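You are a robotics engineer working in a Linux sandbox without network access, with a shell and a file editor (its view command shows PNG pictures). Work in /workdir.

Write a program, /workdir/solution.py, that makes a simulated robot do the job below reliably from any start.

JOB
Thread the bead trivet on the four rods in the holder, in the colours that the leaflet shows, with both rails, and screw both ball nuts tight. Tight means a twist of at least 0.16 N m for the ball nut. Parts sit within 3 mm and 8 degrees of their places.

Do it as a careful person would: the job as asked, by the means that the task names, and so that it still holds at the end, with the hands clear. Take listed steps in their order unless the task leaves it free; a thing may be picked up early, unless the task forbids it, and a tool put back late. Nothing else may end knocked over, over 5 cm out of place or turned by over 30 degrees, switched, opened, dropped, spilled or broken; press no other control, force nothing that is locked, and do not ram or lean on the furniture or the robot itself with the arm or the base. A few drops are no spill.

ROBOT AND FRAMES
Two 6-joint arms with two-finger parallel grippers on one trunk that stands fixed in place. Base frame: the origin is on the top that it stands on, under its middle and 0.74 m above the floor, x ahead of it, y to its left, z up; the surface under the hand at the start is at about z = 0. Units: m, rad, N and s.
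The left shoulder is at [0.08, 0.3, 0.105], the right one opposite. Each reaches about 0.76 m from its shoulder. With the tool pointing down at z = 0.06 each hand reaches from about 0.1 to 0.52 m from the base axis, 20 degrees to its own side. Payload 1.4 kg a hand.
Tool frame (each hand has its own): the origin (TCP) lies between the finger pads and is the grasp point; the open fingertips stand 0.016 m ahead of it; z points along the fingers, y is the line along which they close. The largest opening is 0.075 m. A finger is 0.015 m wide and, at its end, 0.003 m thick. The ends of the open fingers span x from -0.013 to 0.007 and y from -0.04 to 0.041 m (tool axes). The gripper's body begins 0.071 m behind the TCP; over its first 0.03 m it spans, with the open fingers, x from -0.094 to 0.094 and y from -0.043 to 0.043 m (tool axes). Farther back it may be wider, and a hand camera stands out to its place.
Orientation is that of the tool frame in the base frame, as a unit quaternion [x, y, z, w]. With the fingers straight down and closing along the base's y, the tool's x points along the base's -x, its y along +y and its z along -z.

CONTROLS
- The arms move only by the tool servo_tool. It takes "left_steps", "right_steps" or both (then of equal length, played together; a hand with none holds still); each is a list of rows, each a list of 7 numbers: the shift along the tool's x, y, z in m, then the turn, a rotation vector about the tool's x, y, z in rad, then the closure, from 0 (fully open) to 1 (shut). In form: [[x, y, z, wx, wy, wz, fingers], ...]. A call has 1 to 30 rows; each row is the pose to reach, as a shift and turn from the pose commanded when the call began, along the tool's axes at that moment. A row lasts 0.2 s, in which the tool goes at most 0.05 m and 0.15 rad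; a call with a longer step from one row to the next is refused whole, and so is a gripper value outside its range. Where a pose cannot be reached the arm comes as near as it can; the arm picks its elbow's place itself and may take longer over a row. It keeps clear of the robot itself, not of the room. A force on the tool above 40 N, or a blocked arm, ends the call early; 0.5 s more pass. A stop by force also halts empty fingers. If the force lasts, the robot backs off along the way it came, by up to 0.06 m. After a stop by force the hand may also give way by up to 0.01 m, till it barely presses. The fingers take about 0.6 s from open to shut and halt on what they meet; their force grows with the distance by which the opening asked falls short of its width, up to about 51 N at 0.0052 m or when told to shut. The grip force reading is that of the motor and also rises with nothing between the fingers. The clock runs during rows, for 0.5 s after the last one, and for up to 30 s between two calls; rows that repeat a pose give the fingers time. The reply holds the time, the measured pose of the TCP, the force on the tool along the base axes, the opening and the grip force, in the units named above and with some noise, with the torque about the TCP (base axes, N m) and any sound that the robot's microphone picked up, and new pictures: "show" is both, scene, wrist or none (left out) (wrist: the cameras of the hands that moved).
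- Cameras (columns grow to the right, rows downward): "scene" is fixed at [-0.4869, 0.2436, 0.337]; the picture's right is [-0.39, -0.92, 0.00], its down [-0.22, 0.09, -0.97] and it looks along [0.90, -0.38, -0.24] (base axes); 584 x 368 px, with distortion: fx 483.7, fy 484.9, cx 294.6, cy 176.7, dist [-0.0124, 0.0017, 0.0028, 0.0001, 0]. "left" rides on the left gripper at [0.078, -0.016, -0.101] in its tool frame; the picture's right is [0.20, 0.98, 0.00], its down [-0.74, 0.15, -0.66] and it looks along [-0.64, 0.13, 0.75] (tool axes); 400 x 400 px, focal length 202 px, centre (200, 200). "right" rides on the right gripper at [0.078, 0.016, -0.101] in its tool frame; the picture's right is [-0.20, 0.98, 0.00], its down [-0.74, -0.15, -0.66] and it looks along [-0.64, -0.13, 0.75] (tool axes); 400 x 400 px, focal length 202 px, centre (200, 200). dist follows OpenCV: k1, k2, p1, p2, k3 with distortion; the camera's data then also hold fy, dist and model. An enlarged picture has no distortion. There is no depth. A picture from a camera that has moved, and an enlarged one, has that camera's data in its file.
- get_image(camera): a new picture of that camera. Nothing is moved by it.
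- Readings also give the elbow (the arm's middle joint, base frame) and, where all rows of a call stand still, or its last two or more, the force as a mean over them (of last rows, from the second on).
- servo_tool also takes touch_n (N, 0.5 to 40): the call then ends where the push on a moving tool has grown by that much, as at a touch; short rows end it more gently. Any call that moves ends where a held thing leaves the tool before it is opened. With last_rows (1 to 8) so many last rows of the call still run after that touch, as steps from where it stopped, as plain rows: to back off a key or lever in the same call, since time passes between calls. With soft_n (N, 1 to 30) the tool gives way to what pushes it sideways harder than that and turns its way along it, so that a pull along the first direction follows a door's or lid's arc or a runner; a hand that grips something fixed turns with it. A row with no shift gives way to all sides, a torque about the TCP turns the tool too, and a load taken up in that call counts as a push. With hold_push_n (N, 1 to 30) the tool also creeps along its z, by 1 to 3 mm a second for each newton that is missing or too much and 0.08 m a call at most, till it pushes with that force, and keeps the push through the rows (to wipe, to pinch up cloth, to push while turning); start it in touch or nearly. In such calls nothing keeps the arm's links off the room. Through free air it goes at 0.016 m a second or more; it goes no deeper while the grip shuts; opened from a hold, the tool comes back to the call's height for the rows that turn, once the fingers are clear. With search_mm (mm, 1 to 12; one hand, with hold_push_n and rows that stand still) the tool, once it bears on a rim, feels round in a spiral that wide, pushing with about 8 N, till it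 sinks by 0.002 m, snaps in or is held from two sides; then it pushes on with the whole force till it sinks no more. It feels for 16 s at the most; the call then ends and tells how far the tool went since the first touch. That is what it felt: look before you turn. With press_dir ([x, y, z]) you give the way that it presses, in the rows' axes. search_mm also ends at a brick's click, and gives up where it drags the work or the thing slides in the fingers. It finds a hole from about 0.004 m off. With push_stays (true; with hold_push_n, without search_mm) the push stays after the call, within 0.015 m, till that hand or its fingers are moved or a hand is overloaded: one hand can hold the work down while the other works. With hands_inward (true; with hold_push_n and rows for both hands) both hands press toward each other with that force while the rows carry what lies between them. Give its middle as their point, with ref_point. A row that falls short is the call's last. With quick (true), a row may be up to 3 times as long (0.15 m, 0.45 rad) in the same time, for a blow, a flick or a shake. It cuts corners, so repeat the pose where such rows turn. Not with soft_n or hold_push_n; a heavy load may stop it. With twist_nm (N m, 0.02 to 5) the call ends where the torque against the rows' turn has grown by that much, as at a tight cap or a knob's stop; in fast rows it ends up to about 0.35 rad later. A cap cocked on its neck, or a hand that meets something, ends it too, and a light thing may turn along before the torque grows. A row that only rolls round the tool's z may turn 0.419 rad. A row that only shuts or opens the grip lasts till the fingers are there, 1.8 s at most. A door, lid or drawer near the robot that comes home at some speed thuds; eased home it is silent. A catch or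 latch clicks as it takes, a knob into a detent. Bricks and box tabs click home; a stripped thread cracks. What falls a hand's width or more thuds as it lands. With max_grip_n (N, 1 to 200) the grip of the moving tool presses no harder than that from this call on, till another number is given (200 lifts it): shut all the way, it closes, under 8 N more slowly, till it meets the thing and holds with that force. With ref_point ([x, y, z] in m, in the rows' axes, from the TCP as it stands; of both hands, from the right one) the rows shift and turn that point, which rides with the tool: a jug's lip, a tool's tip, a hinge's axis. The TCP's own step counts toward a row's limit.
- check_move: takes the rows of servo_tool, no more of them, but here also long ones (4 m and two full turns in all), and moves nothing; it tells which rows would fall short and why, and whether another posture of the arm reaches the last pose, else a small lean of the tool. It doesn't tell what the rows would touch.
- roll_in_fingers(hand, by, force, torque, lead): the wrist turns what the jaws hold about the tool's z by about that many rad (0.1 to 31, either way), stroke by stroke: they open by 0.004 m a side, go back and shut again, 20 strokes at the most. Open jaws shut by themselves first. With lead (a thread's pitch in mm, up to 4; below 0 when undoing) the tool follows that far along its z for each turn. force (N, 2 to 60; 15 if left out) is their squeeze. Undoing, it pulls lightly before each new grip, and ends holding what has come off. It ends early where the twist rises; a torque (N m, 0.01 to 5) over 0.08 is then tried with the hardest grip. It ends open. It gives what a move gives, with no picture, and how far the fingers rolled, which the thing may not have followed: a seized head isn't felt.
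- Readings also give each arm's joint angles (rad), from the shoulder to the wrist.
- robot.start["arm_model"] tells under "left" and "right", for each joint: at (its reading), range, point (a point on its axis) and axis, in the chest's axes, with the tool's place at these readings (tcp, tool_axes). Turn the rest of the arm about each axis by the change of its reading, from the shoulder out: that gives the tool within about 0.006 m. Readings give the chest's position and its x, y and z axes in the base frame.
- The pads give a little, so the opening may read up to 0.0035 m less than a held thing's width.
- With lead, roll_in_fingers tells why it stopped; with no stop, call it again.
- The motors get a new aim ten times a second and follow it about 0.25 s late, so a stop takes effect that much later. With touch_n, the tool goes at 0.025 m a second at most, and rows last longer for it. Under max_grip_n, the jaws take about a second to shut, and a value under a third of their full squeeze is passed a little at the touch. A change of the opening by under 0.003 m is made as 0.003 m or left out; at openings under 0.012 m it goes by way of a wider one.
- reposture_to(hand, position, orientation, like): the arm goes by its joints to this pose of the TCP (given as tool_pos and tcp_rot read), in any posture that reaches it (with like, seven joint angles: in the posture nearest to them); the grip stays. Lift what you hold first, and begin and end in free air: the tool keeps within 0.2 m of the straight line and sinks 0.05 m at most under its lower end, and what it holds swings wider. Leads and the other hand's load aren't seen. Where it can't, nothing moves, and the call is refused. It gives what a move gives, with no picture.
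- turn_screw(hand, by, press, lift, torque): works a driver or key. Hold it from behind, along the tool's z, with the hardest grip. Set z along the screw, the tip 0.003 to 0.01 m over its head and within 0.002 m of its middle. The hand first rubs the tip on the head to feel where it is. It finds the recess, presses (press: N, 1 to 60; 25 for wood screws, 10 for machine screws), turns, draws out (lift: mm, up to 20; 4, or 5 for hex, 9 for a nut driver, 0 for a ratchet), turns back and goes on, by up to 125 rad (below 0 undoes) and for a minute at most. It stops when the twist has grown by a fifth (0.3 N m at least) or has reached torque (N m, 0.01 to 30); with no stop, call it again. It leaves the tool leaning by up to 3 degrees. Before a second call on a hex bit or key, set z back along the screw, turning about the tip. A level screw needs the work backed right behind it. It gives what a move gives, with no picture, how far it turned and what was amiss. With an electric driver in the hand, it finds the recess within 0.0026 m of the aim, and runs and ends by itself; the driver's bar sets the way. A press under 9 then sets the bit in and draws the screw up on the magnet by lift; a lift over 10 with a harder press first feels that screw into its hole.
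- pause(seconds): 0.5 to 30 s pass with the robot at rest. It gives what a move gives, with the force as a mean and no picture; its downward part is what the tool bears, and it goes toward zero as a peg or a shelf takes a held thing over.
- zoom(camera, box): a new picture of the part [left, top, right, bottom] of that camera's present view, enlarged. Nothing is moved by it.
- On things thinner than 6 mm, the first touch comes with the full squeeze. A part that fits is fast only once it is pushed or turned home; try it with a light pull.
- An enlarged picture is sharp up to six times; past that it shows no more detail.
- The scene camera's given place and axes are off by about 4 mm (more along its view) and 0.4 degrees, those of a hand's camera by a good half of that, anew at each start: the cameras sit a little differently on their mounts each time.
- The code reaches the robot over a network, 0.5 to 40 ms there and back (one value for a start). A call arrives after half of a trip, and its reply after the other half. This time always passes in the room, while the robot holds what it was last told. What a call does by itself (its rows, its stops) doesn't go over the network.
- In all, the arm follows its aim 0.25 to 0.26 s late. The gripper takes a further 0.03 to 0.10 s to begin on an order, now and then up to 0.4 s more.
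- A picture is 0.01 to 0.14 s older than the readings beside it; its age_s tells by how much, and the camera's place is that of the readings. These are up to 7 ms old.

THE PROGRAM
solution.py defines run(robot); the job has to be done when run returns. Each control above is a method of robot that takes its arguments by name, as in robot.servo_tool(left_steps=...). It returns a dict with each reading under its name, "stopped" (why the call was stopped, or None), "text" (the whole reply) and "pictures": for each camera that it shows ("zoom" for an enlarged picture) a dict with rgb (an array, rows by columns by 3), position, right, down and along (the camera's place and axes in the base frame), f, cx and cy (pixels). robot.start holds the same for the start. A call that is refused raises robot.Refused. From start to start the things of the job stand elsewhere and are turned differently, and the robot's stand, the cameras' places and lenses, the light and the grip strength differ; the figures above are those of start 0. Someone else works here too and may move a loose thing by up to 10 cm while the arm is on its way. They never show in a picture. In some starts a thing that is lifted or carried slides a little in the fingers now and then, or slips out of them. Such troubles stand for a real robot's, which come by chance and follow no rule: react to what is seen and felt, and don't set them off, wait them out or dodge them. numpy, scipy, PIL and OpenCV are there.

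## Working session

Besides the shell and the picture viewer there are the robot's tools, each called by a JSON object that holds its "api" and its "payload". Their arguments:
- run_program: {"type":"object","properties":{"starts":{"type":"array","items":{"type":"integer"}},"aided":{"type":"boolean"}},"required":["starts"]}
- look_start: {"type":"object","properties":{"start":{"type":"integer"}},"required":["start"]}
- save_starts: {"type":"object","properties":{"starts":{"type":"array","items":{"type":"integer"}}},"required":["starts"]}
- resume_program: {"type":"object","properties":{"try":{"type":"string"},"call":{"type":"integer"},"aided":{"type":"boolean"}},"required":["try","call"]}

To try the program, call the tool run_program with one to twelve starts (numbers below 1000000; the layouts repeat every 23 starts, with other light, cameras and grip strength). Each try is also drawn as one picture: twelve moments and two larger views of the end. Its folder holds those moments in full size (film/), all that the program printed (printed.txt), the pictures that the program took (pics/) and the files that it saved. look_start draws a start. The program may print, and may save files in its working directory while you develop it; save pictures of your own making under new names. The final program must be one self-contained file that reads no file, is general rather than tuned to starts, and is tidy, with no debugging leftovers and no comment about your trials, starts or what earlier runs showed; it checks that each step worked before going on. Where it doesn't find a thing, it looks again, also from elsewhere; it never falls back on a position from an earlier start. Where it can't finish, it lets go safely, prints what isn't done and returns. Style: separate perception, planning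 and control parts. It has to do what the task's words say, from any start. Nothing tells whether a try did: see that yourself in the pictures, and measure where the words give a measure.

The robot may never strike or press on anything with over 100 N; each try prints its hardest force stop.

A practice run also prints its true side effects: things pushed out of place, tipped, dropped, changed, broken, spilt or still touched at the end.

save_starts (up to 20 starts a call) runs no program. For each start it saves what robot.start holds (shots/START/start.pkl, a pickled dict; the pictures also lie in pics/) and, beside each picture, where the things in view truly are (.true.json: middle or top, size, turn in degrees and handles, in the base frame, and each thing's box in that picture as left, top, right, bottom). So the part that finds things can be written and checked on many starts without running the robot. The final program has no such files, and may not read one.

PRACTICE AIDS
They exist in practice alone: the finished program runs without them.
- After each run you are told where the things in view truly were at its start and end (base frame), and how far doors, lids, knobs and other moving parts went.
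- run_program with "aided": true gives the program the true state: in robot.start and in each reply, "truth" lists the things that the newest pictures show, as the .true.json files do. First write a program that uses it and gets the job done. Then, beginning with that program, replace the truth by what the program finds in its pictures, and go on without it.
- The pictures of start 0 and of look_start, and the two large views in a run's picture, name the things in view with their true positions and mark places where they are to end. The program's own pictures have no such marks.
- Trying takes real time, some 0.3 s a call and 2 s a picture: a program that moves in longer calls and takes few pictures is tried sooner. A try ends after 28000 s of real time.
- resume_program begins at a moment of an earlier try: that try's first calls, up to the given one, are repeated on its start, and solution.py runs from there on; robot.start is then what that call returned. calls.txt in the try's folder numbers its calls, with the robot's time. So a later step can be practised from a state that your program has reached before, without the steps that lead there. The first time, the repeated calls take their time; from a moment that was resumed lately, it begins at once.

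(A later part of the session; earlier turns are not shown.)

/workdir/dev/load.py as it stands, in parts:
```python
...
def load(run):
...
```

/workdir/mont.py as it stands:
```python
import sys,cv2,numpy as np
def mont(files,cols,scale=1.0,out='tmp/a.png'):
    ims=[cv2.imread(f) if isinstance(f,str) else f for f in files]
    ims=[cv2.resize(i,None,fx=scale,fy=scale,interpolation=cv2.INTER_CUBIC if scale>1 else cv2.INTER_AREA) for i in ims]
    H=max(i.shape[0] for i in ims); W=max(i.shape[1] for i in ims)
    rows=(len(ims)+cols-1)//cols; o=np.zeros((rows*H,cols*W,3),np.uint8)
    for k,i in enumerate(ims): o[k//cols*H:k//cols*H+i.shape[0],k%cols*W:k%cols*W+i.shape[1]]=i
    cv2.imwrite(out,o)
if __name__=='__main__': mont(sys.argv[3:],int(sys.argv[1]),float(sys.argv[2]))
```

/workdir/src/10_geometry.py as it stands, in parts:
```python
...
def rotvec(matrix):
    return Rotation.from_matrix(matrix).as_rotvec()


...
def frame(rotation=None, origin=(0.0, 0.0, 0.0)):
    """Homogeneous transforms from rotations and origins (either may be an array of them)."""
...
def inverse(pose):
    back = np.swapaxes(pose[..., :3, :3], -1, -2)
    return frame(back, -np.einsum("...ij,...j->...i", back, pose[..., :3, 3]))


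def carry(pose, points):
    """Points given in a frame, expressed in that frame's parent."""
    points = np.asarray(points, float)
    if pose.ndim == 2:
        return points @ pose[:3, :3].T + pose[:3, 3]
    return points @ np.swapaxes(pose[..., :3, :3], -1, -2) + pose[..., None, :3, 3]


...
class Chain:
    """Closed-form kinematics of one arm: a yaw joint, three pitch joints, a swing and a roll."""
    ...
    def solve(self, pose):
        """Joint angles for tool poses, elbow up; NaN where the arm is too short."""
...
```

```bash
cd /workdir && cat exp/e6.py dev/rec.py dev/load.py && cat tmp/err.py tmp/err2.py
```

```text
def run(robot):
    robot=Recorder(robot)
    H={}
    for side in ['left','right']:
        c=Chain(robot.start['arm_model'][side],np.array(robot.start['chest position']))
        H[side]=[c,np.array(robot.start[side+'_joint angles'])[c.JOINTS]]
    def go(side,r,az,z,tilt):
        c,q=H[side]; s=-1 if side=='left' else 1; az=np.radians(az*s)
        T=frame(hand_axes(az,np.radians(tilt)),c.foot+[r*np.cos(az),r*np.sin(az),z]); q1=c.solve(T)
        assert c.slack(q1)>0,(r,az,z,tilt,q1)
        n=int(max(np.abs(q1-q).max()/0.09,3))+1
        Ts=inverse(c.forward(q))@c.forward(q+(q1-q)*np.r_[np.arange(1,n+1)/n,1,1][:,None])
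        rows=np.c_[Ts[:,:3,3],rotvec(Ts[:,:3,:3]),np.zeros(len(Ts))].tolist()
        H[side][1]=q1
        r=robot.servo_tool(**{side+'_steps':rows})
        if r['stopped']: print(side,r['stopped'])
    for side in H: go(side,0.17,0,0.19,15)
    for side in H:
        for a in [(0.17,-20,0.16,3),(0.17,25,0.16,3),(0.17,70,0.16,3),(0.2,65,0.25,25),(0.2,25,0.25,25),(0.2,-15,0.25,25)]:
            go(side,*a); robot.get_image(camera=side)
            if a[3]>20:
                robot.zoom(camera=side,box=[0,10,200,210]); robot.zoom(camera=side,box=[200,10,400,210])
        go(side,0.17,0,0.19,15)


# ---------------------------------------------------------------- dev only
import pickle as _pickle, time as _time, traceback as _tb
np.set_printoptions(precision=4, suppress=True, linewidth=170)
class Recorder:
    def __init__(self, robot):
        self._r = robot; self.start = robot.start; self.Refused = robot.Refused; self.n = 0
        self._f = open('rec.pkl', 'wb'); _pickle.dump(robot.start, self._f); self._f.flush()
    def __getattr__(self, name):
        def call(**kw):
            try:
                r = getattr(self._r, name)(**kw)
            except self.Refused as e:
                _pickle.dump((name, kw, str(e)), self._f); self._f.flush(); raise
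            self.n += 1
            s = dict(r); s['pictures'] = {k: dict(p, rgb=cv2.imencode('.png', p['rgb'])[1]) for k, p in r.get('pictures', {}).items()}
            _pickle.dump((name, kw, s), self._f); self._f.flush()
            return r
        return call
import pickle,cv2,glob,numpy as np
def load(run):
    f=open(run+'/rec.pkl','rb'); start=pickle.load(f); calls=[]
    while True:
        try: c=pickle.load(f)
        except Exception: break
        if isinstance(c[2],dict):
            for p in c[2]['pictures'].values(): p['rgb']=cv2.imdecode(p['rgb'],1)
        calls.append(c)
    return start,calls
class Diverged(Exception): pass
class Replay:
    class Refused(Exception): pass
    def __init__(s,run,strict=True): s.start,s.calls=load(run); s.n=0; s.strict=strict
    def __getattr__(s,name):
        def call(**kw):
            if s.n>=len(s.calls): raise Diverged('end')
            c=s.calls[s.n]
            if c[0]!=name: raise Diverged(f'{s.n}: {name} vs {c[0]}')
            s.n+=1
            if isinstance(c[2],str): raise s.Refused(c[2])
            return c[2]
        return call
import sys; sys.path.insert(0,'exp')
from base import *
import json,glob
from scipy.optimize import least_squares
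from scipy import ndimage as ndi
def rays(p,uv):
    d=np.stack([(uv[...,0]-p['cx'])/p['f'],(uv[...,1]-p['cy'])/p['f'],np.ones(uv.shape[:-1])],-1); return d/np.linalg.norm(d,axis=-1,keepdims=True)
def pix(p,d): return np.stack([d[...,0]/d[...,2]*p['f']+p['cx'],d[...,1]/d[...,2]*p['f']+p['cy']],-1)
def fit(p,img,d,a):
    for it in range(3):
        e1=np.cross(d,[0,1,0]); e1/=np.linalg.norm(e1); e2=np.cross(d,e1)
        th=np.linspace(0,2*np.pi,48,endpoint=False); w=[0.35,0.2,0.12][it]; rr=a*np.linspace(1-w,1+w,31)
        D=np.cos(rr)[None,:,None]*d+np.sin(rr)[None,:,None]*(np.cos(th)[:,None,None]*e1+np.sin(th)[:,None,None]*e2)
        uv=(pix(p,D)-0.5).astype(np.float32)
        v=cv2.remap(img,uv[...,0],uv[...,1],cv2.INTER_LINEAR)
        g=np.linalg.norm(ndi.gaussian_filter1d(v,1.2,axis=1,order=1,mode='nearest'),axis=2)
        r=rr[g.argmax(1)]
        A=np.c_[np.cos(th),np.sin(th),np.ones(48)]; W=np.ones(48)
        for k in range(10):
            x=np.linalg.lstsq(A*W[:,None],r*W,rcond=None)[0]; res=r-A@x; W=1/np.sqrt(1+(res/(0.03*a))**2)
        d=d+x[0]*e1+x[1]*e2; d/=np.linalg.norm(d); a=x[2]
    return d,a,np.mean(np.abs(res)<0.06*a)
def blobs(p):
    rgb=p['rgb']; hsv=cv2.cvtColor(rgb,cv2.COLOR_RGB2HSV).astype(int); H,S,V=hsv[...,0],hsv[...,1],hsv[...,2]
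    lab=cv2.cvtColor(rgb.astype(np.float32)/255,cv2.COLOR_RGB2Lab); lab[...,0]*=0.5
    out=[]
    for c,m in dict(pink=(H>160)&(S>100)&(V>80),purple=(H>120)&(H<150)&(S>90)&(V>30),teal=(H>82)&(H<105)&(S>110)&(V>35),cream=(H>15)&(H<32)&(S>35)&(S<120)&(V>150)).items():
        n,l,st,ce=cv2.connectedComponentsWithStats(ndi.binary_fill_holes(m).astype(np.uint8))
        for k in range(1,n):
            if st[k,4]<40 or st[k,4]>4000 or st[k,0]<2 or st[k,1]<2 or st[k,0]+st[k,2]>397: continue
            d=rays(p,ce[k]+0.5); a=np.sqrt(st[k,4]/np.pi*d[2]**3)/p['f']
            d,a,s=fit(p,lab,d,a)
            if s>0.75: out.append((c,d,a))
    return out
def truth(start):
    B=set()
    for f in glob.glob(f'shots/{start}/pics/*.true.json'):
        for t in json.load(open(f))['things']:
            if t['name']=='trivet bead': B.add(tuple(t['centre']))
    return np.array(sorted(B))
if __name__=='__main__':
  B=np.vstack([truth(14),[0.327,0.175,0.015]])
  L=pickle.load(open('runs/005_start14/log.pkl','rb')); res=[]
  for e in L:
    if e[0]!='pic' or e[3]['f']>210: continue
    _,cam,name,p,tp,tR,q,w,tr=e
    Rc=np.c_[p['right'],p['down'],p['along']]; Rc=Rot.from_matrix(Rc).as_matrix()
    bl=blobs(p)
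    X=np.array([p['position']+Rc@d*0.0125/np.sin(a) for c,d,a in bl])
    if len(X)<4: continue
    dist=np.linalg.norm(X[:,None]-B[None],axis=2); j=dist.argmin(1); ok=dist.min(1)<0.03
    if ok.sum()<5: print(name,'few',ok.sum()); continue
    D=np.array([b[1] for b in bl])[ok]; Y=B[j[ok]]
    def f(x):
        R=Rot.from_rotvec(x[:3]).as_matrix()@Rc; v=(Y-p['position']-x[3:])@R
        return (v/np.linalg.norm(v,axis=1)[:,None]-D).ravel()*200
    o=least_squares(f,np.zeros(6),loss='soft_l1',f_scale=0.5); x=o.x
    dR=Rot.from_rotvec(x[:3]).as_matrix()
    tcp=p['position']+x[3:]+dR@(tp-p['position'])
    rad=np.median([np.sin(b[2]) for b,k in zip(bl,ok) if k]*np.linalg.norm(Y-p['position']-x[3:],axis=1))
    print(name,ok.sum(),'rms %.2f'%np.sqrt(np.mean(o.fun**2)*3),'rot base',np.degrees(x[:3]).round(1),'tool',np.degrees(tR.T@x[:3]).round(1),'dcam',(x[3:]*1e3).round(1),'dtcp',((tcp-tp)*1e3).round(1),'r %.2f'%(rad*1e3),q.round(2))
    res.append((cam,q,tp,tR,p,D,Y))
  pickle.dump(res,open('tmp/obs14.pkl','wb'))
import sys; sys.path.insert(0,'exp')
from base import *
from scipy.optimize import least_squares
obs=pickle.load(open('tmp/obs14.pkl','rb'))
s=pickle.load(open('shots/14/start.pkl','rb'))
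for side in ['right','left']:
    arm=Arm(s['arm_model'][side]); O=[o for o in obs if o[0]==side]
    Bs=np.array(sorted({tuple(y) for o in O for y in o[6]}))
    pre=[]
    for cam,q,tp,tR,p,D,Y in O:
        pp,RR,P,A=arm.fk(q,True)
        Rc=Rot.from_matrix(np.c_[p['right'],p['down'],p['along']]).as_matrix()
        coms=[(P[1]+P[2])/2,(P[2]+P[3])/2,P[4],pp-RR[:,2]*0.1]; ms=[0.9,0.7,0.4,0.7]
        first=[0,0,1,2,3,3]
        tau=np.array([sum(m*np.cross(c-P[j],[0,0,-9.81])@A[j] for c,m in list(zip(coms,ms))[first[j]:]) for j in range(6)])
        pre.append((P,A,Rc,tau,[np.argmin(np.linalg.norm(Bs-y,axis=1)) for y in Y]))
    print(side,'cam in tool',np.mean([o[3].T@(o[4]['position']-o[2]) for o in O],0),np.std([o[3].T@(o[4]['position']-o[2]) for o in O],0))
    print(np.mean([o[3].T@k[2] for o,k in zip(O,pre)],0))
    for name,sig in dict(tool=[1e-9]*6+[.1]*3+[.01]*3+[1e-9]*6+[1e-9]*3,joint=[.03]*6+[.1]*3+[.01]*3+[1e-9]*9,jbase=[.03]*6+[.1]*3+[.01]*3+[1e-9]*6+[.01]*3,flex=[.03]*6+[.1]*3+[.01]*3+[.02]*6+[1e-9]*3,all=[.03]*6+[.1]*3+[.01]*3+[.02]*6+[.01]*3).items():
        sig=np.r_[sig,[0.0003]*Bs.size]
        def f(z):
            x=z*sig; out=[]; B=Bs+x[21:].reshape(-1,3)*[1,1,0]
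            for (cam,q,tp,tR,p,D,Y),(P,A,Rc,tau,idx) in zip(O,pre):
                dq=x[:6]+x[12:18]*tau
                Rt=Rot.from_rotvec(tR@x[6:9]).as_matrix()
                c=tp+Rt@(p['position']-tp)+tR@x[9:12]
                c=c+(np.cross(A,c-P)*dq[:,None]).sum(0)+x[18:21]
                R=Rot.from_rotvec(dq@A).as_matrix()@Rt@Rc
                v=(B[idx]-c)@R
                out.append(((v/np.linalg.norm(v,axis=1)[:,None]-D)*200/0.4).ravel())
            return np.r_[np.concatenate(out),z]
        o=least_squares(f,np.zeros(len(sig)),loss='soft_l1'); x=o.x*sig
        r=o.fun[:-len(sig)]*0.4
        print(name,'rms px %.2f'%np.sqrt(np.mean(r**2)*3),'dq',np.degrees(x[:6]).round(2),'rot',np.degrees(x[6:9]).round(2),'t',(x[9:12]*1e3).round(1),'flex',(x[12:18]*1e3).round(1),'b',(x[18:21]*1e3).round(1))
```

```bash
cd /workdir && cat exp/base.py exp/e5.py tmp/geo2.py; cat shots/0/pics/000_scene.true.json | head -c 3000; python3 -c "
import pickle
s=pickle.load(open('shots/0/start.pkl','rb'))
print(s.keys()); print(s['text']); print(s['arm_model']['left'])"
```

```text
import numpy as np, cv2, pickle
from scipy.spatial.transform import Rotation as Rot
np.set_printoptions(precision=4,suppress=True,linewidth=160)
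def rodr(a,t):
    K=np.array([[0,-a[2],a[1]],[a[2],0,-a[0]],[-a[1],a[0],0]])
    return np.eye(3)+np.sin(t)*K+(1-np.cos(t))*K@K
J=[0,1,3,4,5,6]
class Arm:
    def __init__(s,m,chest=(0,0,0.105)):
        s.at=np.array(m['at'])[J]; s.rng=np.array(m['range'])[J]
        s.pt=np.array(m['point'])[J]+chest; a=np.array(m['axis'])[J]; s.ax=a/np.linalg.norm(a,axis=1)[:,None]
        s.tcp=np.array(m['tcp'])+chest; s.R=Rot.from_matrix(np.array(m['tool_axes']).T).as_matrix()
    def fk(s,q,full=False):
        R=np.eye(3); t=np.zeros(3); P=[];A=[]
        for i in range(6):
            P.append(R@s.pt[i]+t); A.append(R@s.ax[i])
            Ri=rodr(s.ax[i],q[i]-s.at[i]); t=R@(s.pt[i]-Ri@s.pt[i])+t; R=R@Ri
        p=R@s.tcp+t; Rt=R@s.R
        if full: return p,Rt,np.array(P),np.array(A)
        return p,Rt
    def ik(s,p,R,q0=None,it=60):
        q=s.at.copy() if q0 is None else np.array(q0,float)
        for k in range(it):
            pp,RR,P,A=s.fk(q,True)
            e=np.r_[p-pp,0.2*Rot.from_matrix(R@RR.T).as_rotvec()]
            if np.linalg.norm(e)<1e-5: break
            Jm=np.vstack([np.cross(A,pp-P).T,0.2*A.T])
            dq=np.linalg.solve(Jm.T@Jm+1e-5*np.eye(6),Jm.T@e)
            q=q+dq*min(1,0.4/np.abs(dq).max())
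        return q,np.linalg.norm(e),np.min(np.minimum(q-s.rng[:,0],s.rng[:,1]-q))
def ori(yaw,tilt,side=0):
    return rodr([0,0,1],np.radians(yaw))@rodr([0,1,0],-np.radians(tilt))@rodr([1,0,0],np.radians(side))@np.diag([-1,1,-1.])
LOG=[]
def dump(): pickle.dump(LOG,open('log.pkl','wb'))
class Hand:
    def __init__(s,robot,side):
        s.r=robot; s.side=side; s.arm=Arm(robot.start['arm_model'][side]); s.upd(robot.start); s.sync(); s.g=0. if s.w>0.07 else 1.
    def sync(s): s.pc=s.p.copy(); s.Rc=s.R.copy()
    def upd(s,r):
        k=s.side+'_'
        s.p=np.array(r[k+'tool_pos']); s.R=Rot.from_quat(r[k+'tcp_rot']).as_matrix(); s.q=np.array(r[k+'joint angles'])[J]
        s.f=np.array(r[k+'force']); s.tq=np.array(r[k+'wrist_torque']); s.w=r[k+'width']; s.gf=r[k+'grip_force']; s.last=r
    def rows(s,poses,**kw):
        for i in range(0,len(poses),30):
            ps=poses[i:i+30]
            rows=[[float(x) for x in np.r_[s.Rc.T@(p-s.pc),Rot.from_matrix(s.Rc.T@R).as_rotvec(),g]] for p,R,g in ps]
            r=s.r.servo_tool(**{s.side+'_steps':rows},**kw)
            s.pc,s.Rc,s.g=ps[-1]; s.upd(r)
            LOG.append(('move',s.side,s.pc,s.Rc,s.g,{k:v for k,v in r.items() if k!='pictures'}))
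            if r['stopped']: print('STOP',r['stopped']); s.sync(); break
        return r
    def line(s,p,R=None,g=None,v=0.04,w=0.12,hold=0,**kw):
        R=s.Rc if R is None else R; g=s.g if g is None else g; p=np.array(p,float)
        rv=Rot.from_matrix(s.Rc.T@R).as_rotvec()
        n=max(1,int(np.ceil(max(np.linalg.norm(p-s.pc)/v,np.linalg.norm(rv)/w))))
        return s.rows([(s.pc+(p-s.pc)*t,s.Rc@Rot.from_rotvec(rv*t).as_matrix(),g) for t in list(np.arange(1,n+1)/n)+[1]*hold],**kw)
    def show(s,tag=''):
        print(tag,'p',s.p,'err mm',(s.p-s.pc)*1e3,'rot err deg',np.degrees(Rot.from_matrix(s.R@s.Rc.T).as_rotvec()).round(2),'f',s.f,'tq',s.tq,'w',s.w,s.gf)
    def pic(s,name,box=None,cam=None):
        cam=cam or s.side
        r=s.r.zoom(camera=cam,box=box) if box is not None else s.r.get_image(camera=cam)
        p=r['pictures']['zoom' if box is not None else cam]
        LOG.append(('pic',cam,name,p,s.p,s.R,s.q,s.w,r.get('truth')))
        cv2.imwrite(name+'.png',p['rgb'][:,:,::-1]); return p
def run(robot):
    h=Hand(robot,'right')
    def qq():
        pp,RR,P,A=h.arm.fk(h.q,True)
        Jm=np.vstack([np.cross(A,pp-P).T/1e-4,A.T/1.2e-3,np.eye(6)/6e-4])
        e=np.r_[(h.p-pp)/1e-4,Rot.from_matrix(h.R@RR.T).as_rotvec()/1.2e-3,np.zeros(6)]
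        return h.q+np.linalg.lstsq(Jm,e,rcond=None)[0]
    for P,R in [([0.3,-0.28,0.2],ori(10,25)),([0.55,-0.38,0.1],ori(-10,30))]:
        r=robot.reposture_to(hand='right',position=list(P),orientation=list(Rot.from_matrix(R).as_quat())); h.upd(r); h.pc=np.array(P); h.Rc=R
        q0=h.arm.ik(h.pc,h.Rc,h.q)[0]
        print('rep',r['t'],((q0-qq())*1e3).round(1), r['text'][-200:] if P[0]<0.4 else '')
        sg=np.array([1,1,-1,1,1,1])
        for d in [60,60,60,60,-60,-60,-60,-60,0,0,-25,-20,-15,-10,-5,0,5,10,15,20,20,20,20,20]:
            q=q0+sg*d*1e-3; p,R=h.arm.fk(q)
            h.line(p,R)
            print(d,h.last['t'],(sg*(q-qq())*1e3).round(1),(sg*(qq()-q0)*1e3).round(1))
        r=robot.pause(seconds=5); h.upd(r); print('pause',(sg*(q-qq())*1e3).round(1))
    print(robot.check_move(right_steps=[[0,0,0.3,0,0,0,0]])['text'])
exec(open('tmp/cal14.py').read())
from scipy.optimize import least_squares
from scipy import ndimage as ndi
from mont import mont
V=load('runs/006_start14'); V5=load('runs/005_start14')
views=[V[n] for n in ['h0z','h1z','h2z','h3z','h4z']]+[V5[n] for n in ['z0','z1','z2','z3']]
SH=[0,1,2,3,4,5,5,5,5]
names='pitch rr zo zi cham rt PL PW PH FL FW FH RH SX SR'.split()
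g0=np.array([27,3,148,139,1.5,1.7,95,34,10,71,19,24,24,85,4])/1e3; SG=np.full(15,.004); SG[0]=1e-6; SG[5]=1e-6
def model(g,c):
    pitch,rr,zo,zi,cham,rt,PL,PW,PH,FL,FW,FH,RH,SX,SR=g; X=[];T=[];K=[]
    def seg(a,b,n,k):
        a=np.array(a);b=np.array(b)
        for t in (np.arange(n)+.5)/n: X.append(a+(b-a)*t);T.append(b-a);K.append(k)
    for i in range(4):
        x=(i-1.5)*pitch; zt=zo if i in(0,3) else zi
        d=np.array([x,0,0])-c; d[2]=0; d/=np.linalg.norm(d); n=np.array([-d[1],d[0],0])
        for s in(-1,1): seg([x,0,0.045]+s*rr*n,[x,0,zt-0.004]+s*rr*n,14,0)
        for a in(-.6,-.3,0,.3,.6): X.append([x,0,zt]+rt*(np.cos(a)*d+np.sin(a)*n));T.append(-np.sin(a)*d+np.cos(a)*n);K.append(1)
    for s in(-1,1):
        seg([-PL+.005,s*PW,PH*(s*c[1]<PW)],[PL-.005,s*PW,PH*(s*c[1]<PW)],20,2)
        seg([s*PL,-PW+.005,PH*(s*c[0]<PL)],[s*PL,PW-.005,PH*(s*c[0]<PL)],10,2)
        seg([-.055,s*.009,RH],[.055,s*.009,RH],14,3); seg([s*.059,-.007,RH],[s*.059,.007,RH],4,3)
        for a in np.arange(10)*np.pi/5: X.append(np.array([s*SX+SR*np.cos(a),SR*np.sin(a),PH+0.001]));T.append(np.array([-np.sin(a),np.cos(a),0]));K.append(4)
    return np.array(X),np.array(T),np.array(K)
R0=rodr([0,0,1],np.pi/2); P0=np.array([.343,-.080,0])
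def pose(v,x):
    c=R0.T@(v[0]-P0); R=R0.T@v[1]; dR=Rot.from_rotvec(x[:3]).as_matrix()
    return dR@(c-[0,0,.07])+[0,0,.07]+x[3:],dR@R
def proj(p,c,R,X):
    d=(X-c)@R; return d[:,:2]/d[:,2:]*p['f']+[p['cx'],p['cy']]
labs=[cv2.cvtColor(v[2]['rgb'].astype(np.float32)/255,cv2.COLOR_RGB2Lab)*np.float32([.7,1,1]) for v in views]
g=g0.copy(); xs=np.zeros((len(views),6)); xs[:,:2]=-0.008
for w in [14,9,7,5,4,3,3,2,2]:
    M=[]
    for v,lab,x in zip(views,labs,xs):
        c,R=pose(v,x); X,T,K=model(g,c); uv=proj(v[2],c,R,X); t=proj(v[2],c,R,X+1e-4*T/np.linalg.norm(T,axis=1)[:,None])-uv; t/=np.linalg.norm(t,axis=1)[:,None]; n=t[:,::-1]*[1,-1]
        s=np.arange(-w-1,w+1.01,.25); P=(uv[:,None]+s[None,:,None]*n[:,None]-.5).astype(np.float32)
        pr=sum(cv2.remap(lab,P[...,0]+np.float32(k*t[:,:1]),P[...,1]+np.float32(k*t[:,1:]),cv2.INTER_CUBIC) for k in(-1,0,1))/3
        gr=np.linalg.norm(ndi.gaussian_filter1d(pr,2.5,axis=1,order=1,mode='nearest'),axis=2)*4
        j=(gr*np.exp(-.5*(s/w)**2*.5)).argmax(1); st=gr[np.arange(len(j)),j]
        ok=(st>2)&(uv.min(1)>5)&(uv.max(1)<395)&(abs(s[j])<w)
        M.append((uv+s[j][:,None]*n,n,ok,K))
    def f(z):
        gg=g0+z[:len(g0)]*SG; out=[z]
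        for v,m,x in zip(views,M,z[len(g0):].reshape(-1,6)[SH]):
            c,R=pose(v,x*[.008,.008,.008,.002,.002,.002]); X,T,K=model(gg,c)
            r=((proj(v[2],c,R,X)-m[0])*m[1]).sum(1)[m[2]]/(0.2*w); out.append(np.sign(r)*np.sqrt(np.log1p(r*r)))
        return np.concatenate(out)
    o=least_squares(f,np.r_[(g-g0)/SG,(xs/[.008,.008,.008,.002,.002,.002]).ravel()],max_nfev=6)
    g=g0+o.x[:len(g0)]*SG; xs=o.x[len(g0):].reshape(-1,6)[SH]*[.008,.008,.008,.002,.002,.002]
    print(w,dict(zip(names,(g*1e3).round(2).tolist())))
print(np.c_[np.degrees(xs[:,:3]),xs[:,3:]*1e3].round(2))
ims=[]
for v,x in zip([views[i] for i in (0,6,7)],xs[[0,6,7]]):
    c,R=pose(v,x); X,T,K=model(g,c); im=cv2.resize(v[2]['rgb'][:,:,::-1],None,fx=2,fy=2,interpolation=cv2.INTER_CUBIC)
    for u in proj(v[2],c,R,X): cv2.circle(im,tuple((u*2-.5).round().astype(int)),1,(0,0,255),-1)
    ims.append(im)
mont(ims,3,0.75)
{"time_s": 0.0, "things": [{"name": "trivet bead", "centre": [0.469, -0.375, 0.015], "size": [0.025, 0.025, 0.022], "yaw": -65.0, "tilt": 0, "foot_top_z": [0.004, 0.026], "box": [369, 191, 379, 202]}, {"name": "trivet bead", "centre": [0.095, 0.062, 0.015], "size": [0.025, 0.025, 0.022], "yaw": -48.0, "tilt": 0, "foot_top_z": [0.004, 0.026], "box": [240, 290, 259, 309]}, {"name": "trivet bead", "centre": [0.207, 0.017, 0.015], "size": [0.025, 0.025, 0.022], "yaw": -48.0, "tilt": 0, "foot_top_z": [0.004, 0.026], "box": [247, 256, 262, 271]}, {"name": "trivet bead", "centre": [0.422, -0.278, 0.015], "size": [0.025, 0.025, 0.022], "yaw": -65.0, "tilt": 0, "foot_top_z": [0.004, 0.026], "box": [348, 201, 354, 212]}, {"name": "trivet bead", "centre": [0.136, 0.098, 0.015], "size": [0.025, 0.025, 0.022], "yaw": -48.0, "tilt": 0, "foot_top_z": [0.004, 0.026], "box": [208, 282, 225, 301]},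 {"name": "trivet bead", "centre": [0.06, 0.102, 0.015], "size": [0.025, 0.025, 0.022], "yaw": -48.0, "tilt": 0, "foot_top_z": [0.004, 0.026], "box": [218, 307, 238, 328]}, {"name": "trivet bead", "centre": [0.167, -0.019, 0.015], "size": [0.025, 0.025, 0.022], "yaw": -48.0, "tilt": 0, "foot_top_z": [0.004, 0.026], "box": [276, 261, 292, 277]}, {"name": "trivet bead", "centre": [0.397, -0.35, 0.015], "size": [0.025, 0.025, 0.022], "yaw": -65.0, "tilt": 0, "foot_top_z": [0.004, 0.026], "box": [376, 200, 387, 211]}, {"name": "trivet rail", "centre": [0.317, 0.261, 0.007], "size": [0.118, 0.018, 0.014], "yaw": 167.0, "tilt": 0, "foot_top_z": [0.0, 0.014], "box": [88, 249, 104, 276]}, {"name": "trivet bead", "centre": [0.492, -0.424, 0.015], "size": [0.025, 0.025, 0.022], "yaw": -65.0, "tilt": 0, "foot_top_z": [0.004, 0.026], "box": [381, 187, 391, 197]}, {"name": "trivet bead", "centre": [0.131, 0.022, 0.015], "size": [0.025, 0.025, 0.022], "yaw": -48.0, "tilt": 0, "foot_top_z": [0.004, 0.026], "box": [260, 275, 276, 292]}, {"name": "trivet bead", "centre": [0.1, 0.138, 0.015], "size": [0.025, 0.025, 0.022], "yaw": -48.0, "tilt": 0, "foot_top_z": [0.004, 0.026], "box": [184, 299, 203, 319]}, {"name": "trivet bead", "centre": [0.445, -0.327, 0.015], "size": [0.025, 0.025, 0.022], "yaw": -65.0, "tilt": 0, "foot_top_z": [0.004, 0.026], "box": [356, 196, 367, 207]}, {"name": "trivet bead", "centre": [0.443, -0.447, 0.015], "size": [0.025, 0.025, 0.022], "yaw": -65.0, "tilt": 0, "foot_top_z": [0.004, 0.026], "box": [400, 191, 410, 201]}, {"name": "trivet bead", "centre": [0.373, -0.301, 0.015], "size": [0.025, 0.025, 0.022], "yaw": -65.0, "tilt": 0, "foot_top_z": [0.004, 0.026], "box": [362, 206, 375, 217]}, {"name": "trivet bead", "centre": [0.42, -0.399, 0.015], "size": [0.025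, 0.025, 0.022], "yaw": -65.0, "tilt": 0, "foot_top_z": [0.004, 0.026], "box": [388, 195, 400, 206]}]}dict_keys(['stopped', 'text', 't', 'left_tool_pos', 'left_tcp_rot', 'left_force', 'left_wrist_torque', 'left_width', 'left_grip_force', 'left_joint angles', 'left_elbow', 'right_tool_pos', 'right_tcp_rot', 'right_force', 'right_wrist_torque', 'right_width', 'right_grip_force', 'right_joint angles', 'right_elbow', 'chest position', 'chest axes', 'pictures', 'arm_model'])
t: 0.0
left_tool_pos: [0.3063, 0.294, 0.1196]
left_tcp_rot: [-0.001, 1.0, -0.006, -0.003]
left_force: [0.1, -0.9, -0.7]
left_wrist_torque: [0.01, 0.0, 0.01]
left_width: 0.0749
left_grip_force: 0.0
left_joint angles: [0.012, 0.073, 0.0, 1.772, 1.302, 1.559, 0.014]
left_elbow: [0.0991, 0.2991, 0.3679]
right_tool_pos: [0.3978, -0.2949, 0.1218]
right_tcp_rot: [0.003, 1.0, 0.006, -0.01]
right_force: [-0.4, -0.7, 0.1]
right_wrist_torque: [-0.01, 0.0, 0.02]
right_width: 0.0749
right_grip_force: 0.0
right_joint angles: [0.007, 0.452, 0.0, 1.285, 1.426, 1.559, 0.014]
right_elbow: [0.195, -0.299, 0.342]
chest position: [0.0, -0.0001, 0.105]
chest axes: [[1.0, 0.0, 0.0], [0.0, 1.0, 0.0], [0.0, 0.0, 1.0]]
{'at': [0.01222, 0.0733, 0.0, 1.77221, 1.30132, 1.55771, 0.01431], 'range': [[-2.58309, 3.01942], [-1.53589, 2.05949], [0.0, 0.0], [0.03491, 3.05433], [-1.53589, 1.53589], [0.03491, 3.10669], [-2.05949, 2.05949]], 'point': [[0.06, 0.3, -0.0409], [0.08, 0.2997, 0.0], [0.08, 0.2997, 0.0], [0.0993, 0.2995, 0.2633], [0.3514, 0.2964, 0.2546], [0.3905, 0.296, 0.1804], [0.3508, 0.296, 0.1453]], 'axis': [[0.0, 0.0, -1.0], [0.0121, 0.9999, 0.0], [0.0, 0.0, 0.0], [0.0121, 0.9999, 0.0], [0.0121, 0.9999, 0.0], [0.9999, -0.0121, -0.0051], [0.0053, 0.013, 0.9999]], 'slides': [False, False, False, False, False, False, False], 'tcp':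 [0.3061, 0.2942, 0.0146], 'tool_axes': [[-1.0, -0.0022, 0.0053], [-0.0022, 0.9999, -0.013], [-0.0053, -0.013, -0.9999]]}
```

View /workdir/start0/pics/000_scene.png

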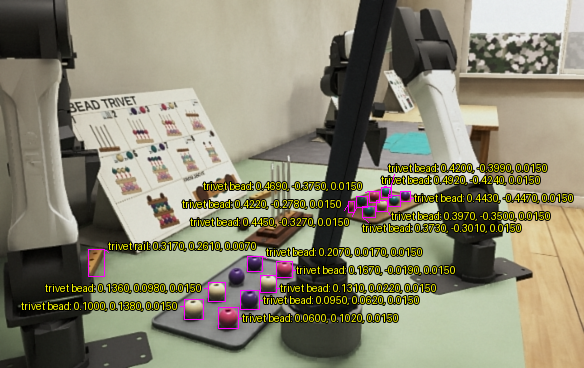

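```bash
cd /workdir && export PYTHONPATH=$PYTHONPATH:/workdir && cat mont.py && cat > tmp/v.py <<'E'
import sys; sys.path.insert(0,'dev')
from load import *
from mont import mont
s,calls=load(sys.argv[1])
ims=[p['rgb'][:,:,::-1] for c in calls if isinstance(c[2],dict) for k,p in c[2]['pictures'].items() if k!='zoom']
mont(ims,4,1)
E
python3 tmp/v.py runs/010_start0; ls runs
```

```text
import sys,cv2,numpy as np
def mont(files,cols,scale=1.0,out='tmp/a.png'):
    ims=[cv2.imread(f) if isinstance(f,str) else f for f in files]
    ims=[cv2.resize(i,None,fx=scale,fy=scale,interpolation=cv2.INTER_CUBIC if scale>1 else cv2.INTER_AREA) for i in ims]
    H=max(i.shape[0] for i in ims); W=max(i.shape[1] for i in ims)
    rows=(len(ims)+cols-1)//cols; o=np.zeros((rows*H,cols*W,3),np.uint8)
    for k,i in enumerate(ims): o[k//cols*H:k//cols*H+i.shape[0],k%cols*W:k%cols*W+i.shape[1]]=i
    cv2.imwrite(out,o)
if __name__=='__main__': mont(sys.argv[3:],int(sys.argv[1]),float(sys.argv[2]))
002_start1
003_start16
004_start14
005_start14
006_start14
007_start16
008_start16
008_start7
009_start12
009_start4
009_start9
010_start0
010_start11
010_start15
010_start16
010_start18
010_start19
010_start2
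010_start7
010_start8
```

View /workdir/tmp/a.png

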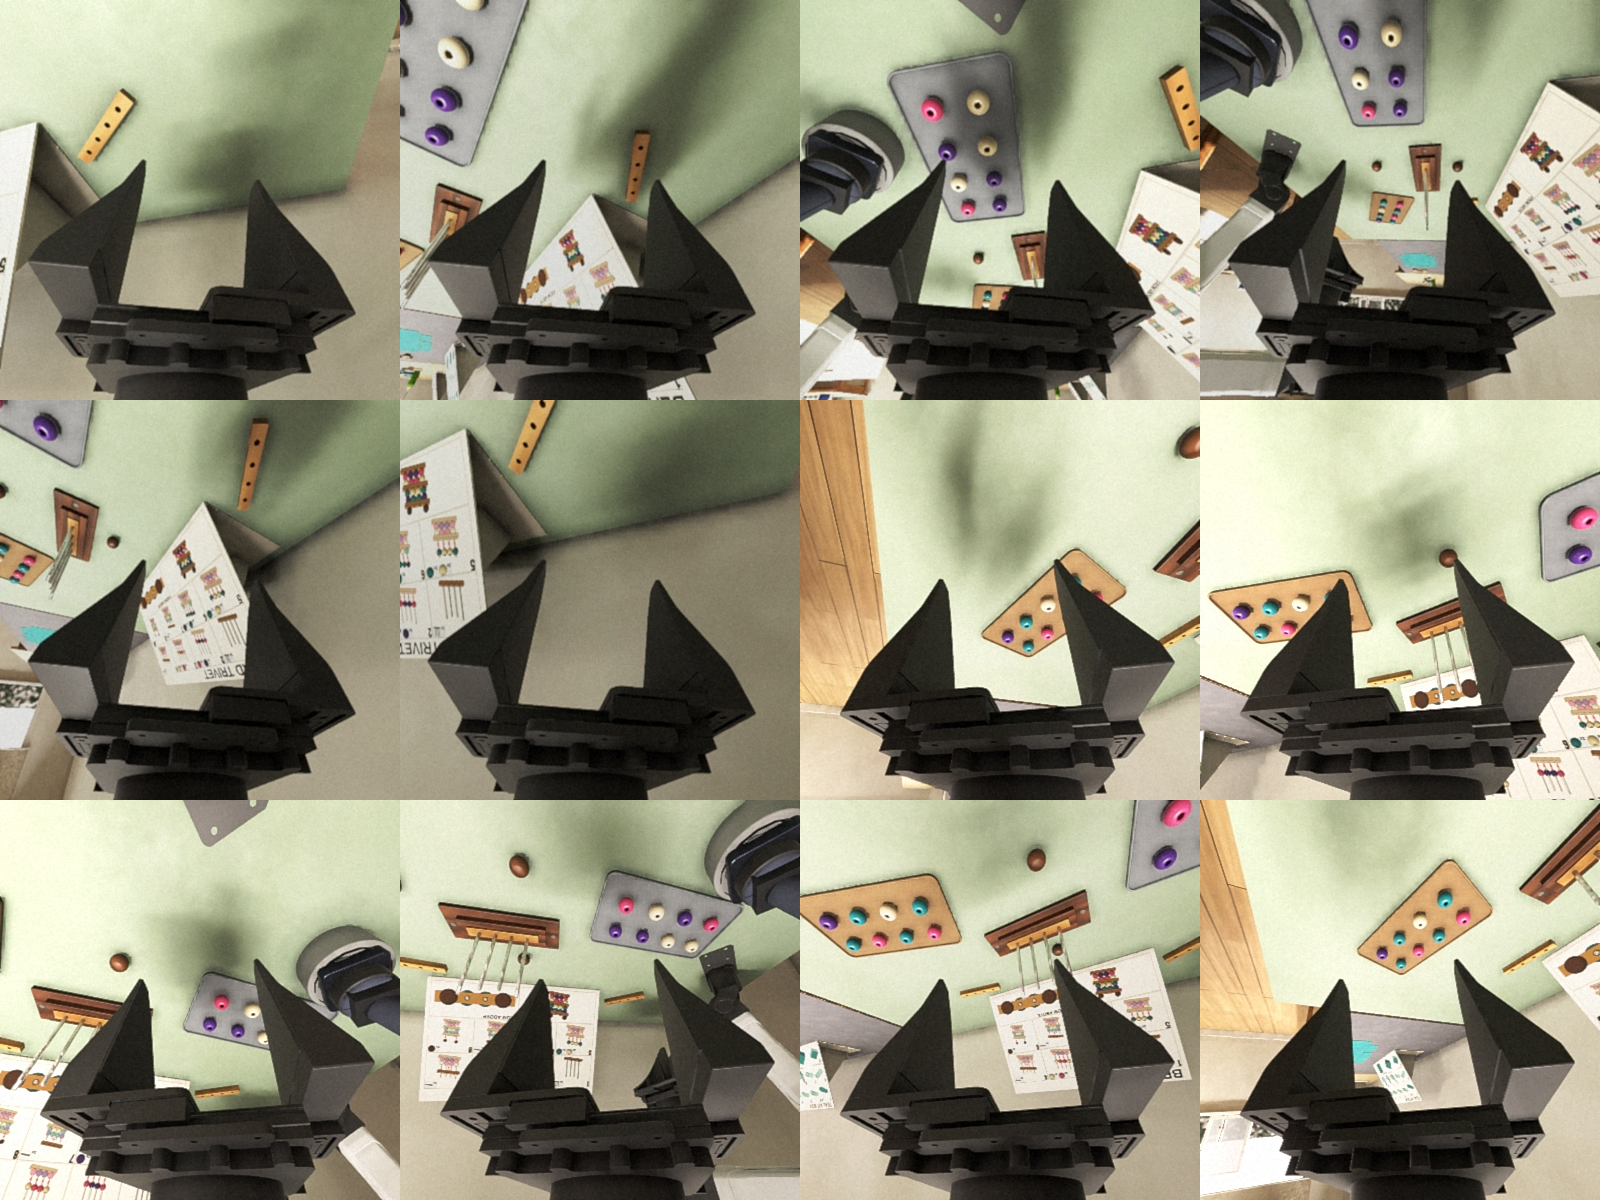

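```bash
cd /workdir && export PYTHONPATH=$PYTHONPATH:/workdir && cat > dev/lib.py <<'E'
import glob,sys,json,time,pickle
sys.path.insert(0,'/workdir/dev')
from load import *
from mont import mont
for _f in sorted(glob.glob('/workdir/src/*.py')): exec(compile(open(_f).read(),_f,'exec'))
np.set_printoptions(precision=4,suppress=True,linewidth=170)
SURVEYS=sorted(glob.glob('/workdir/runs/009_*')+glob.glob('/workdir/runs/010_*'),key=lambda s:int(s.split('start')[1]))
def truth(start,name='trivet bead'):
    B=set()
    for f in glob.glob(f'/workdir/shots/{start%23}/pics/*.true.json'):
        for t in json.load(open(f))['things']:
            if name in t['name']: B.add(tuple(t['centre'])+(t['yaw'],))
    return np.array(sorted(B)).reshape(-1,4)
E
cat > tmp/t.py <<'E'
from dev.lib import *
s,calls=load(SURVEYS[0])
r=calls[3][2]; print({k:v for k,v in r['pictures']['left'].items() if k!='rgb'}); print(r['text'])
for side in ['left','right']:
  c=Chain(s['arm_model'][side],np.array(s['chest position']))
  for n,kw,r in calls:
    if n=='get_image' and side in r['pictures']:
        p=r['pictures'][side]
        T=frame(Rotation.from_quat(r[side+'_tcp_rot']).as_matrix(),r[side+'_tool_pos']); q=np.array(r[side+'_joint angles'])[c.JOINTS]
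        C=frame(np.c_[p['right'],p['down'],p['along']],p['position']); M=inverse(T)@C
        print(((c.solve(T)-q)*1e3).round(1),(M[:3,3]*1e3).round(2),rotvec(M[:3,:3]),p['f'])
E
python3 tmp/t.py
```

```text
{'position': array([0.1482, 0.3146, 0.2568]), 'right': array([-0.5131,  0.8581, -0.021 ]), 'down': array([0.595 , 0.3731, 0.7119]), 'along': array([ 0.6188,  0.3527, -0.7019]), 'f': 202.3, 'cx': 200.0, 'cy': 200.0, 'age_s': 0.04}
takenTraceback (most recent call last):
  File "/workdir/tmp/t.py", line 9, in <module>
    T=frame(Rotation.from_quat(r[side+'_tcp_rot']).as_matrix(),r[side+'_tool_pos']); q=np.array(r[side+'_joint angles'])[c.JOINTS]
                               ~^^^^^^^^^^^^^^^^^
KeyError: 'left_tcp_rot'
```

```bash
cd /workdir && export PYTHONPATH=$PYTHONPATH:/workdir && cat > tmp/t.py <<'E'
from dev.lib import *
for side in ['left','right']:
  Ms=[];M2=[]
  for k in range(20):
    r=pickle.load(open(f'shots/{k}/start.pkl','rb')); p=r['pictures'][side]; m=r['arm_model'][side]
    T=frame(Rotation.from_matrix(np.array(m['tool_axes']).T).as_matrix(),np.array(m['tcp'])+r['chest position'])
    C=frame(np.c_[p['right'],p['down'],p['along']],p['position']); M=inverse(T)@C
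    Ms.append(np.r_[M[:3,3]*1e3,rotvec(M[:3,:3]),p['f'],p['cx'],p['cy']])
    c=Chain(m,np.array(r['chest position'])); M2.append(np.r_[c.foot,np.ravel(c.links),c.tool[:3,3]])
  print(np.mean(Ms,0),np.std(Ms,0),sep='\n'); print(np.mean(M2,0),np.std(M2,0),sep='\n')
print(p.keys())
E
python3 tmp/t.py
```

```text
[  78.1134  -16.182  -100.3873   -0.5998   -0.4879    1.3039  202.3     200.      200.    ]
[0.1619 0.2259 0.1413 0.0008 0.0009 0.0009 0.     0.     0.    ]
[ 0.06    0.3     0.      0.02    0.      0.105  -0.      0.      0.264   0.245   0.      0.06   -0.      0.     -0.074  -0.044   0.     -0.1663]
[0.0001 0.0001 0.     0.     0.     0.0001 0.     0.     0.     0.     0.     0.     0.     0.     0.     0.     0.     0.    ]
[  78.1506   16.5189 -100.0534   -0.5153   -0.6323    1.69    202.3     200.      200.    ]
[0.52   0.6184 0.1793 0.0008 0.0009 0.0008 0.     0.     0.    ]
[ 0.06   -0.3     0.      0.02    0.      0.105  -0.      0.      0.264   0.245   0.      0.06    0.      0.     -0.074  -0.044   0.     -0.1663]
[0.0001 0.0001 0.     0.     0.     0.0001 0.     0.     0.     0.     0.     0.     0.     0.     0.     0.     0.     0.    ]
dict_keys(['position', 'right', 'down', 'along', 'f', 'cx', 'cy', 'age_s', 'rgb'])
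```

```bash
cd /workdir && export PYTHONPATH=$PYTHONPATH:/workdir && cat > tmp/t.py <<'E'
from dev.lib import *
import itertools
for side in ['left','right']:
  Ms=[]
  for k in range(20):
    r=pickle.load(open(f'shots/{k}/start.pkl','rb')); p=r['pictures'][side]
    T=frame(Rotation.from_quat(r[side+'_tcp_rot']).as_matrix(),r[side+'_tool_pos'])
    C=frame(np.c_[p['right'],p['down'],p['along']],p['position']); M=inverse(T)@C
    Ms.append(np.r_[M[:3,3]*1e3,rotvec(M[:3,:3])])
  print(np.mean(Ms,0),np.std(Ms,0),sep='\n')
def finger(s,w):
    sec=[(.016,-.007,.007,.002),(-.013,-.024,.007,.0066),(-.058,-.062,.007,.022)]
    return np.array([[x,s*(w/2+y),z] for z,a,b,t in sec for x in(a,b) for y in(0,t)])
def box(a,b): return np.array(list(itertools.product(*zip(a,b))))
ims=[]
for k in (0,5):
  r=pickle.load(open(f'shots/{k}/start.pkl','rb'))
  for side in ['left','right']:
    p=r['pictures'][side]
    T=frame(Rotation.from_quat(r[side+'_tcp_rot']).as_matrix(),r[side+'_tool_pos'])
    C=frame(np.c_[p['right'],p['down'],p['along']],p['position']); M=inverse(T)@C
    im=cv2.resize((255*(p['rgb'][:,:,::-1]/255)**.6).astype(np.uint8),None,fx=2,fy=2)
    for P in [finger(1,.075),finger(-1,.075),box([-.094,-.043,-.095],[.007,.043,-.062])]:
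        d=carry(inverse(M),P); uv=(d[:,:2]/d[:,2:]*p['f']+200)*2
        cv2.polylines(im,[cv2.convexHull(uv.astype(np.int32))],True,(0,0,255),1)
    ims.append(im[250:])
mont(ims,2,1)
E
python3 tmp/t.py
```

```text
[  78.1025  -16.1021 -100.4315   -0.5994   -0.4881    1.3042]
[0.172  0.2029 0.1497 0.001  0.0009 0.0011]
[  78.1143   16.4675 -100.0595   -0.5154   -0.6318    1.6899]
[0.5162 0.6663 0.2135 0.0014 0.0012 0.001 ]
```

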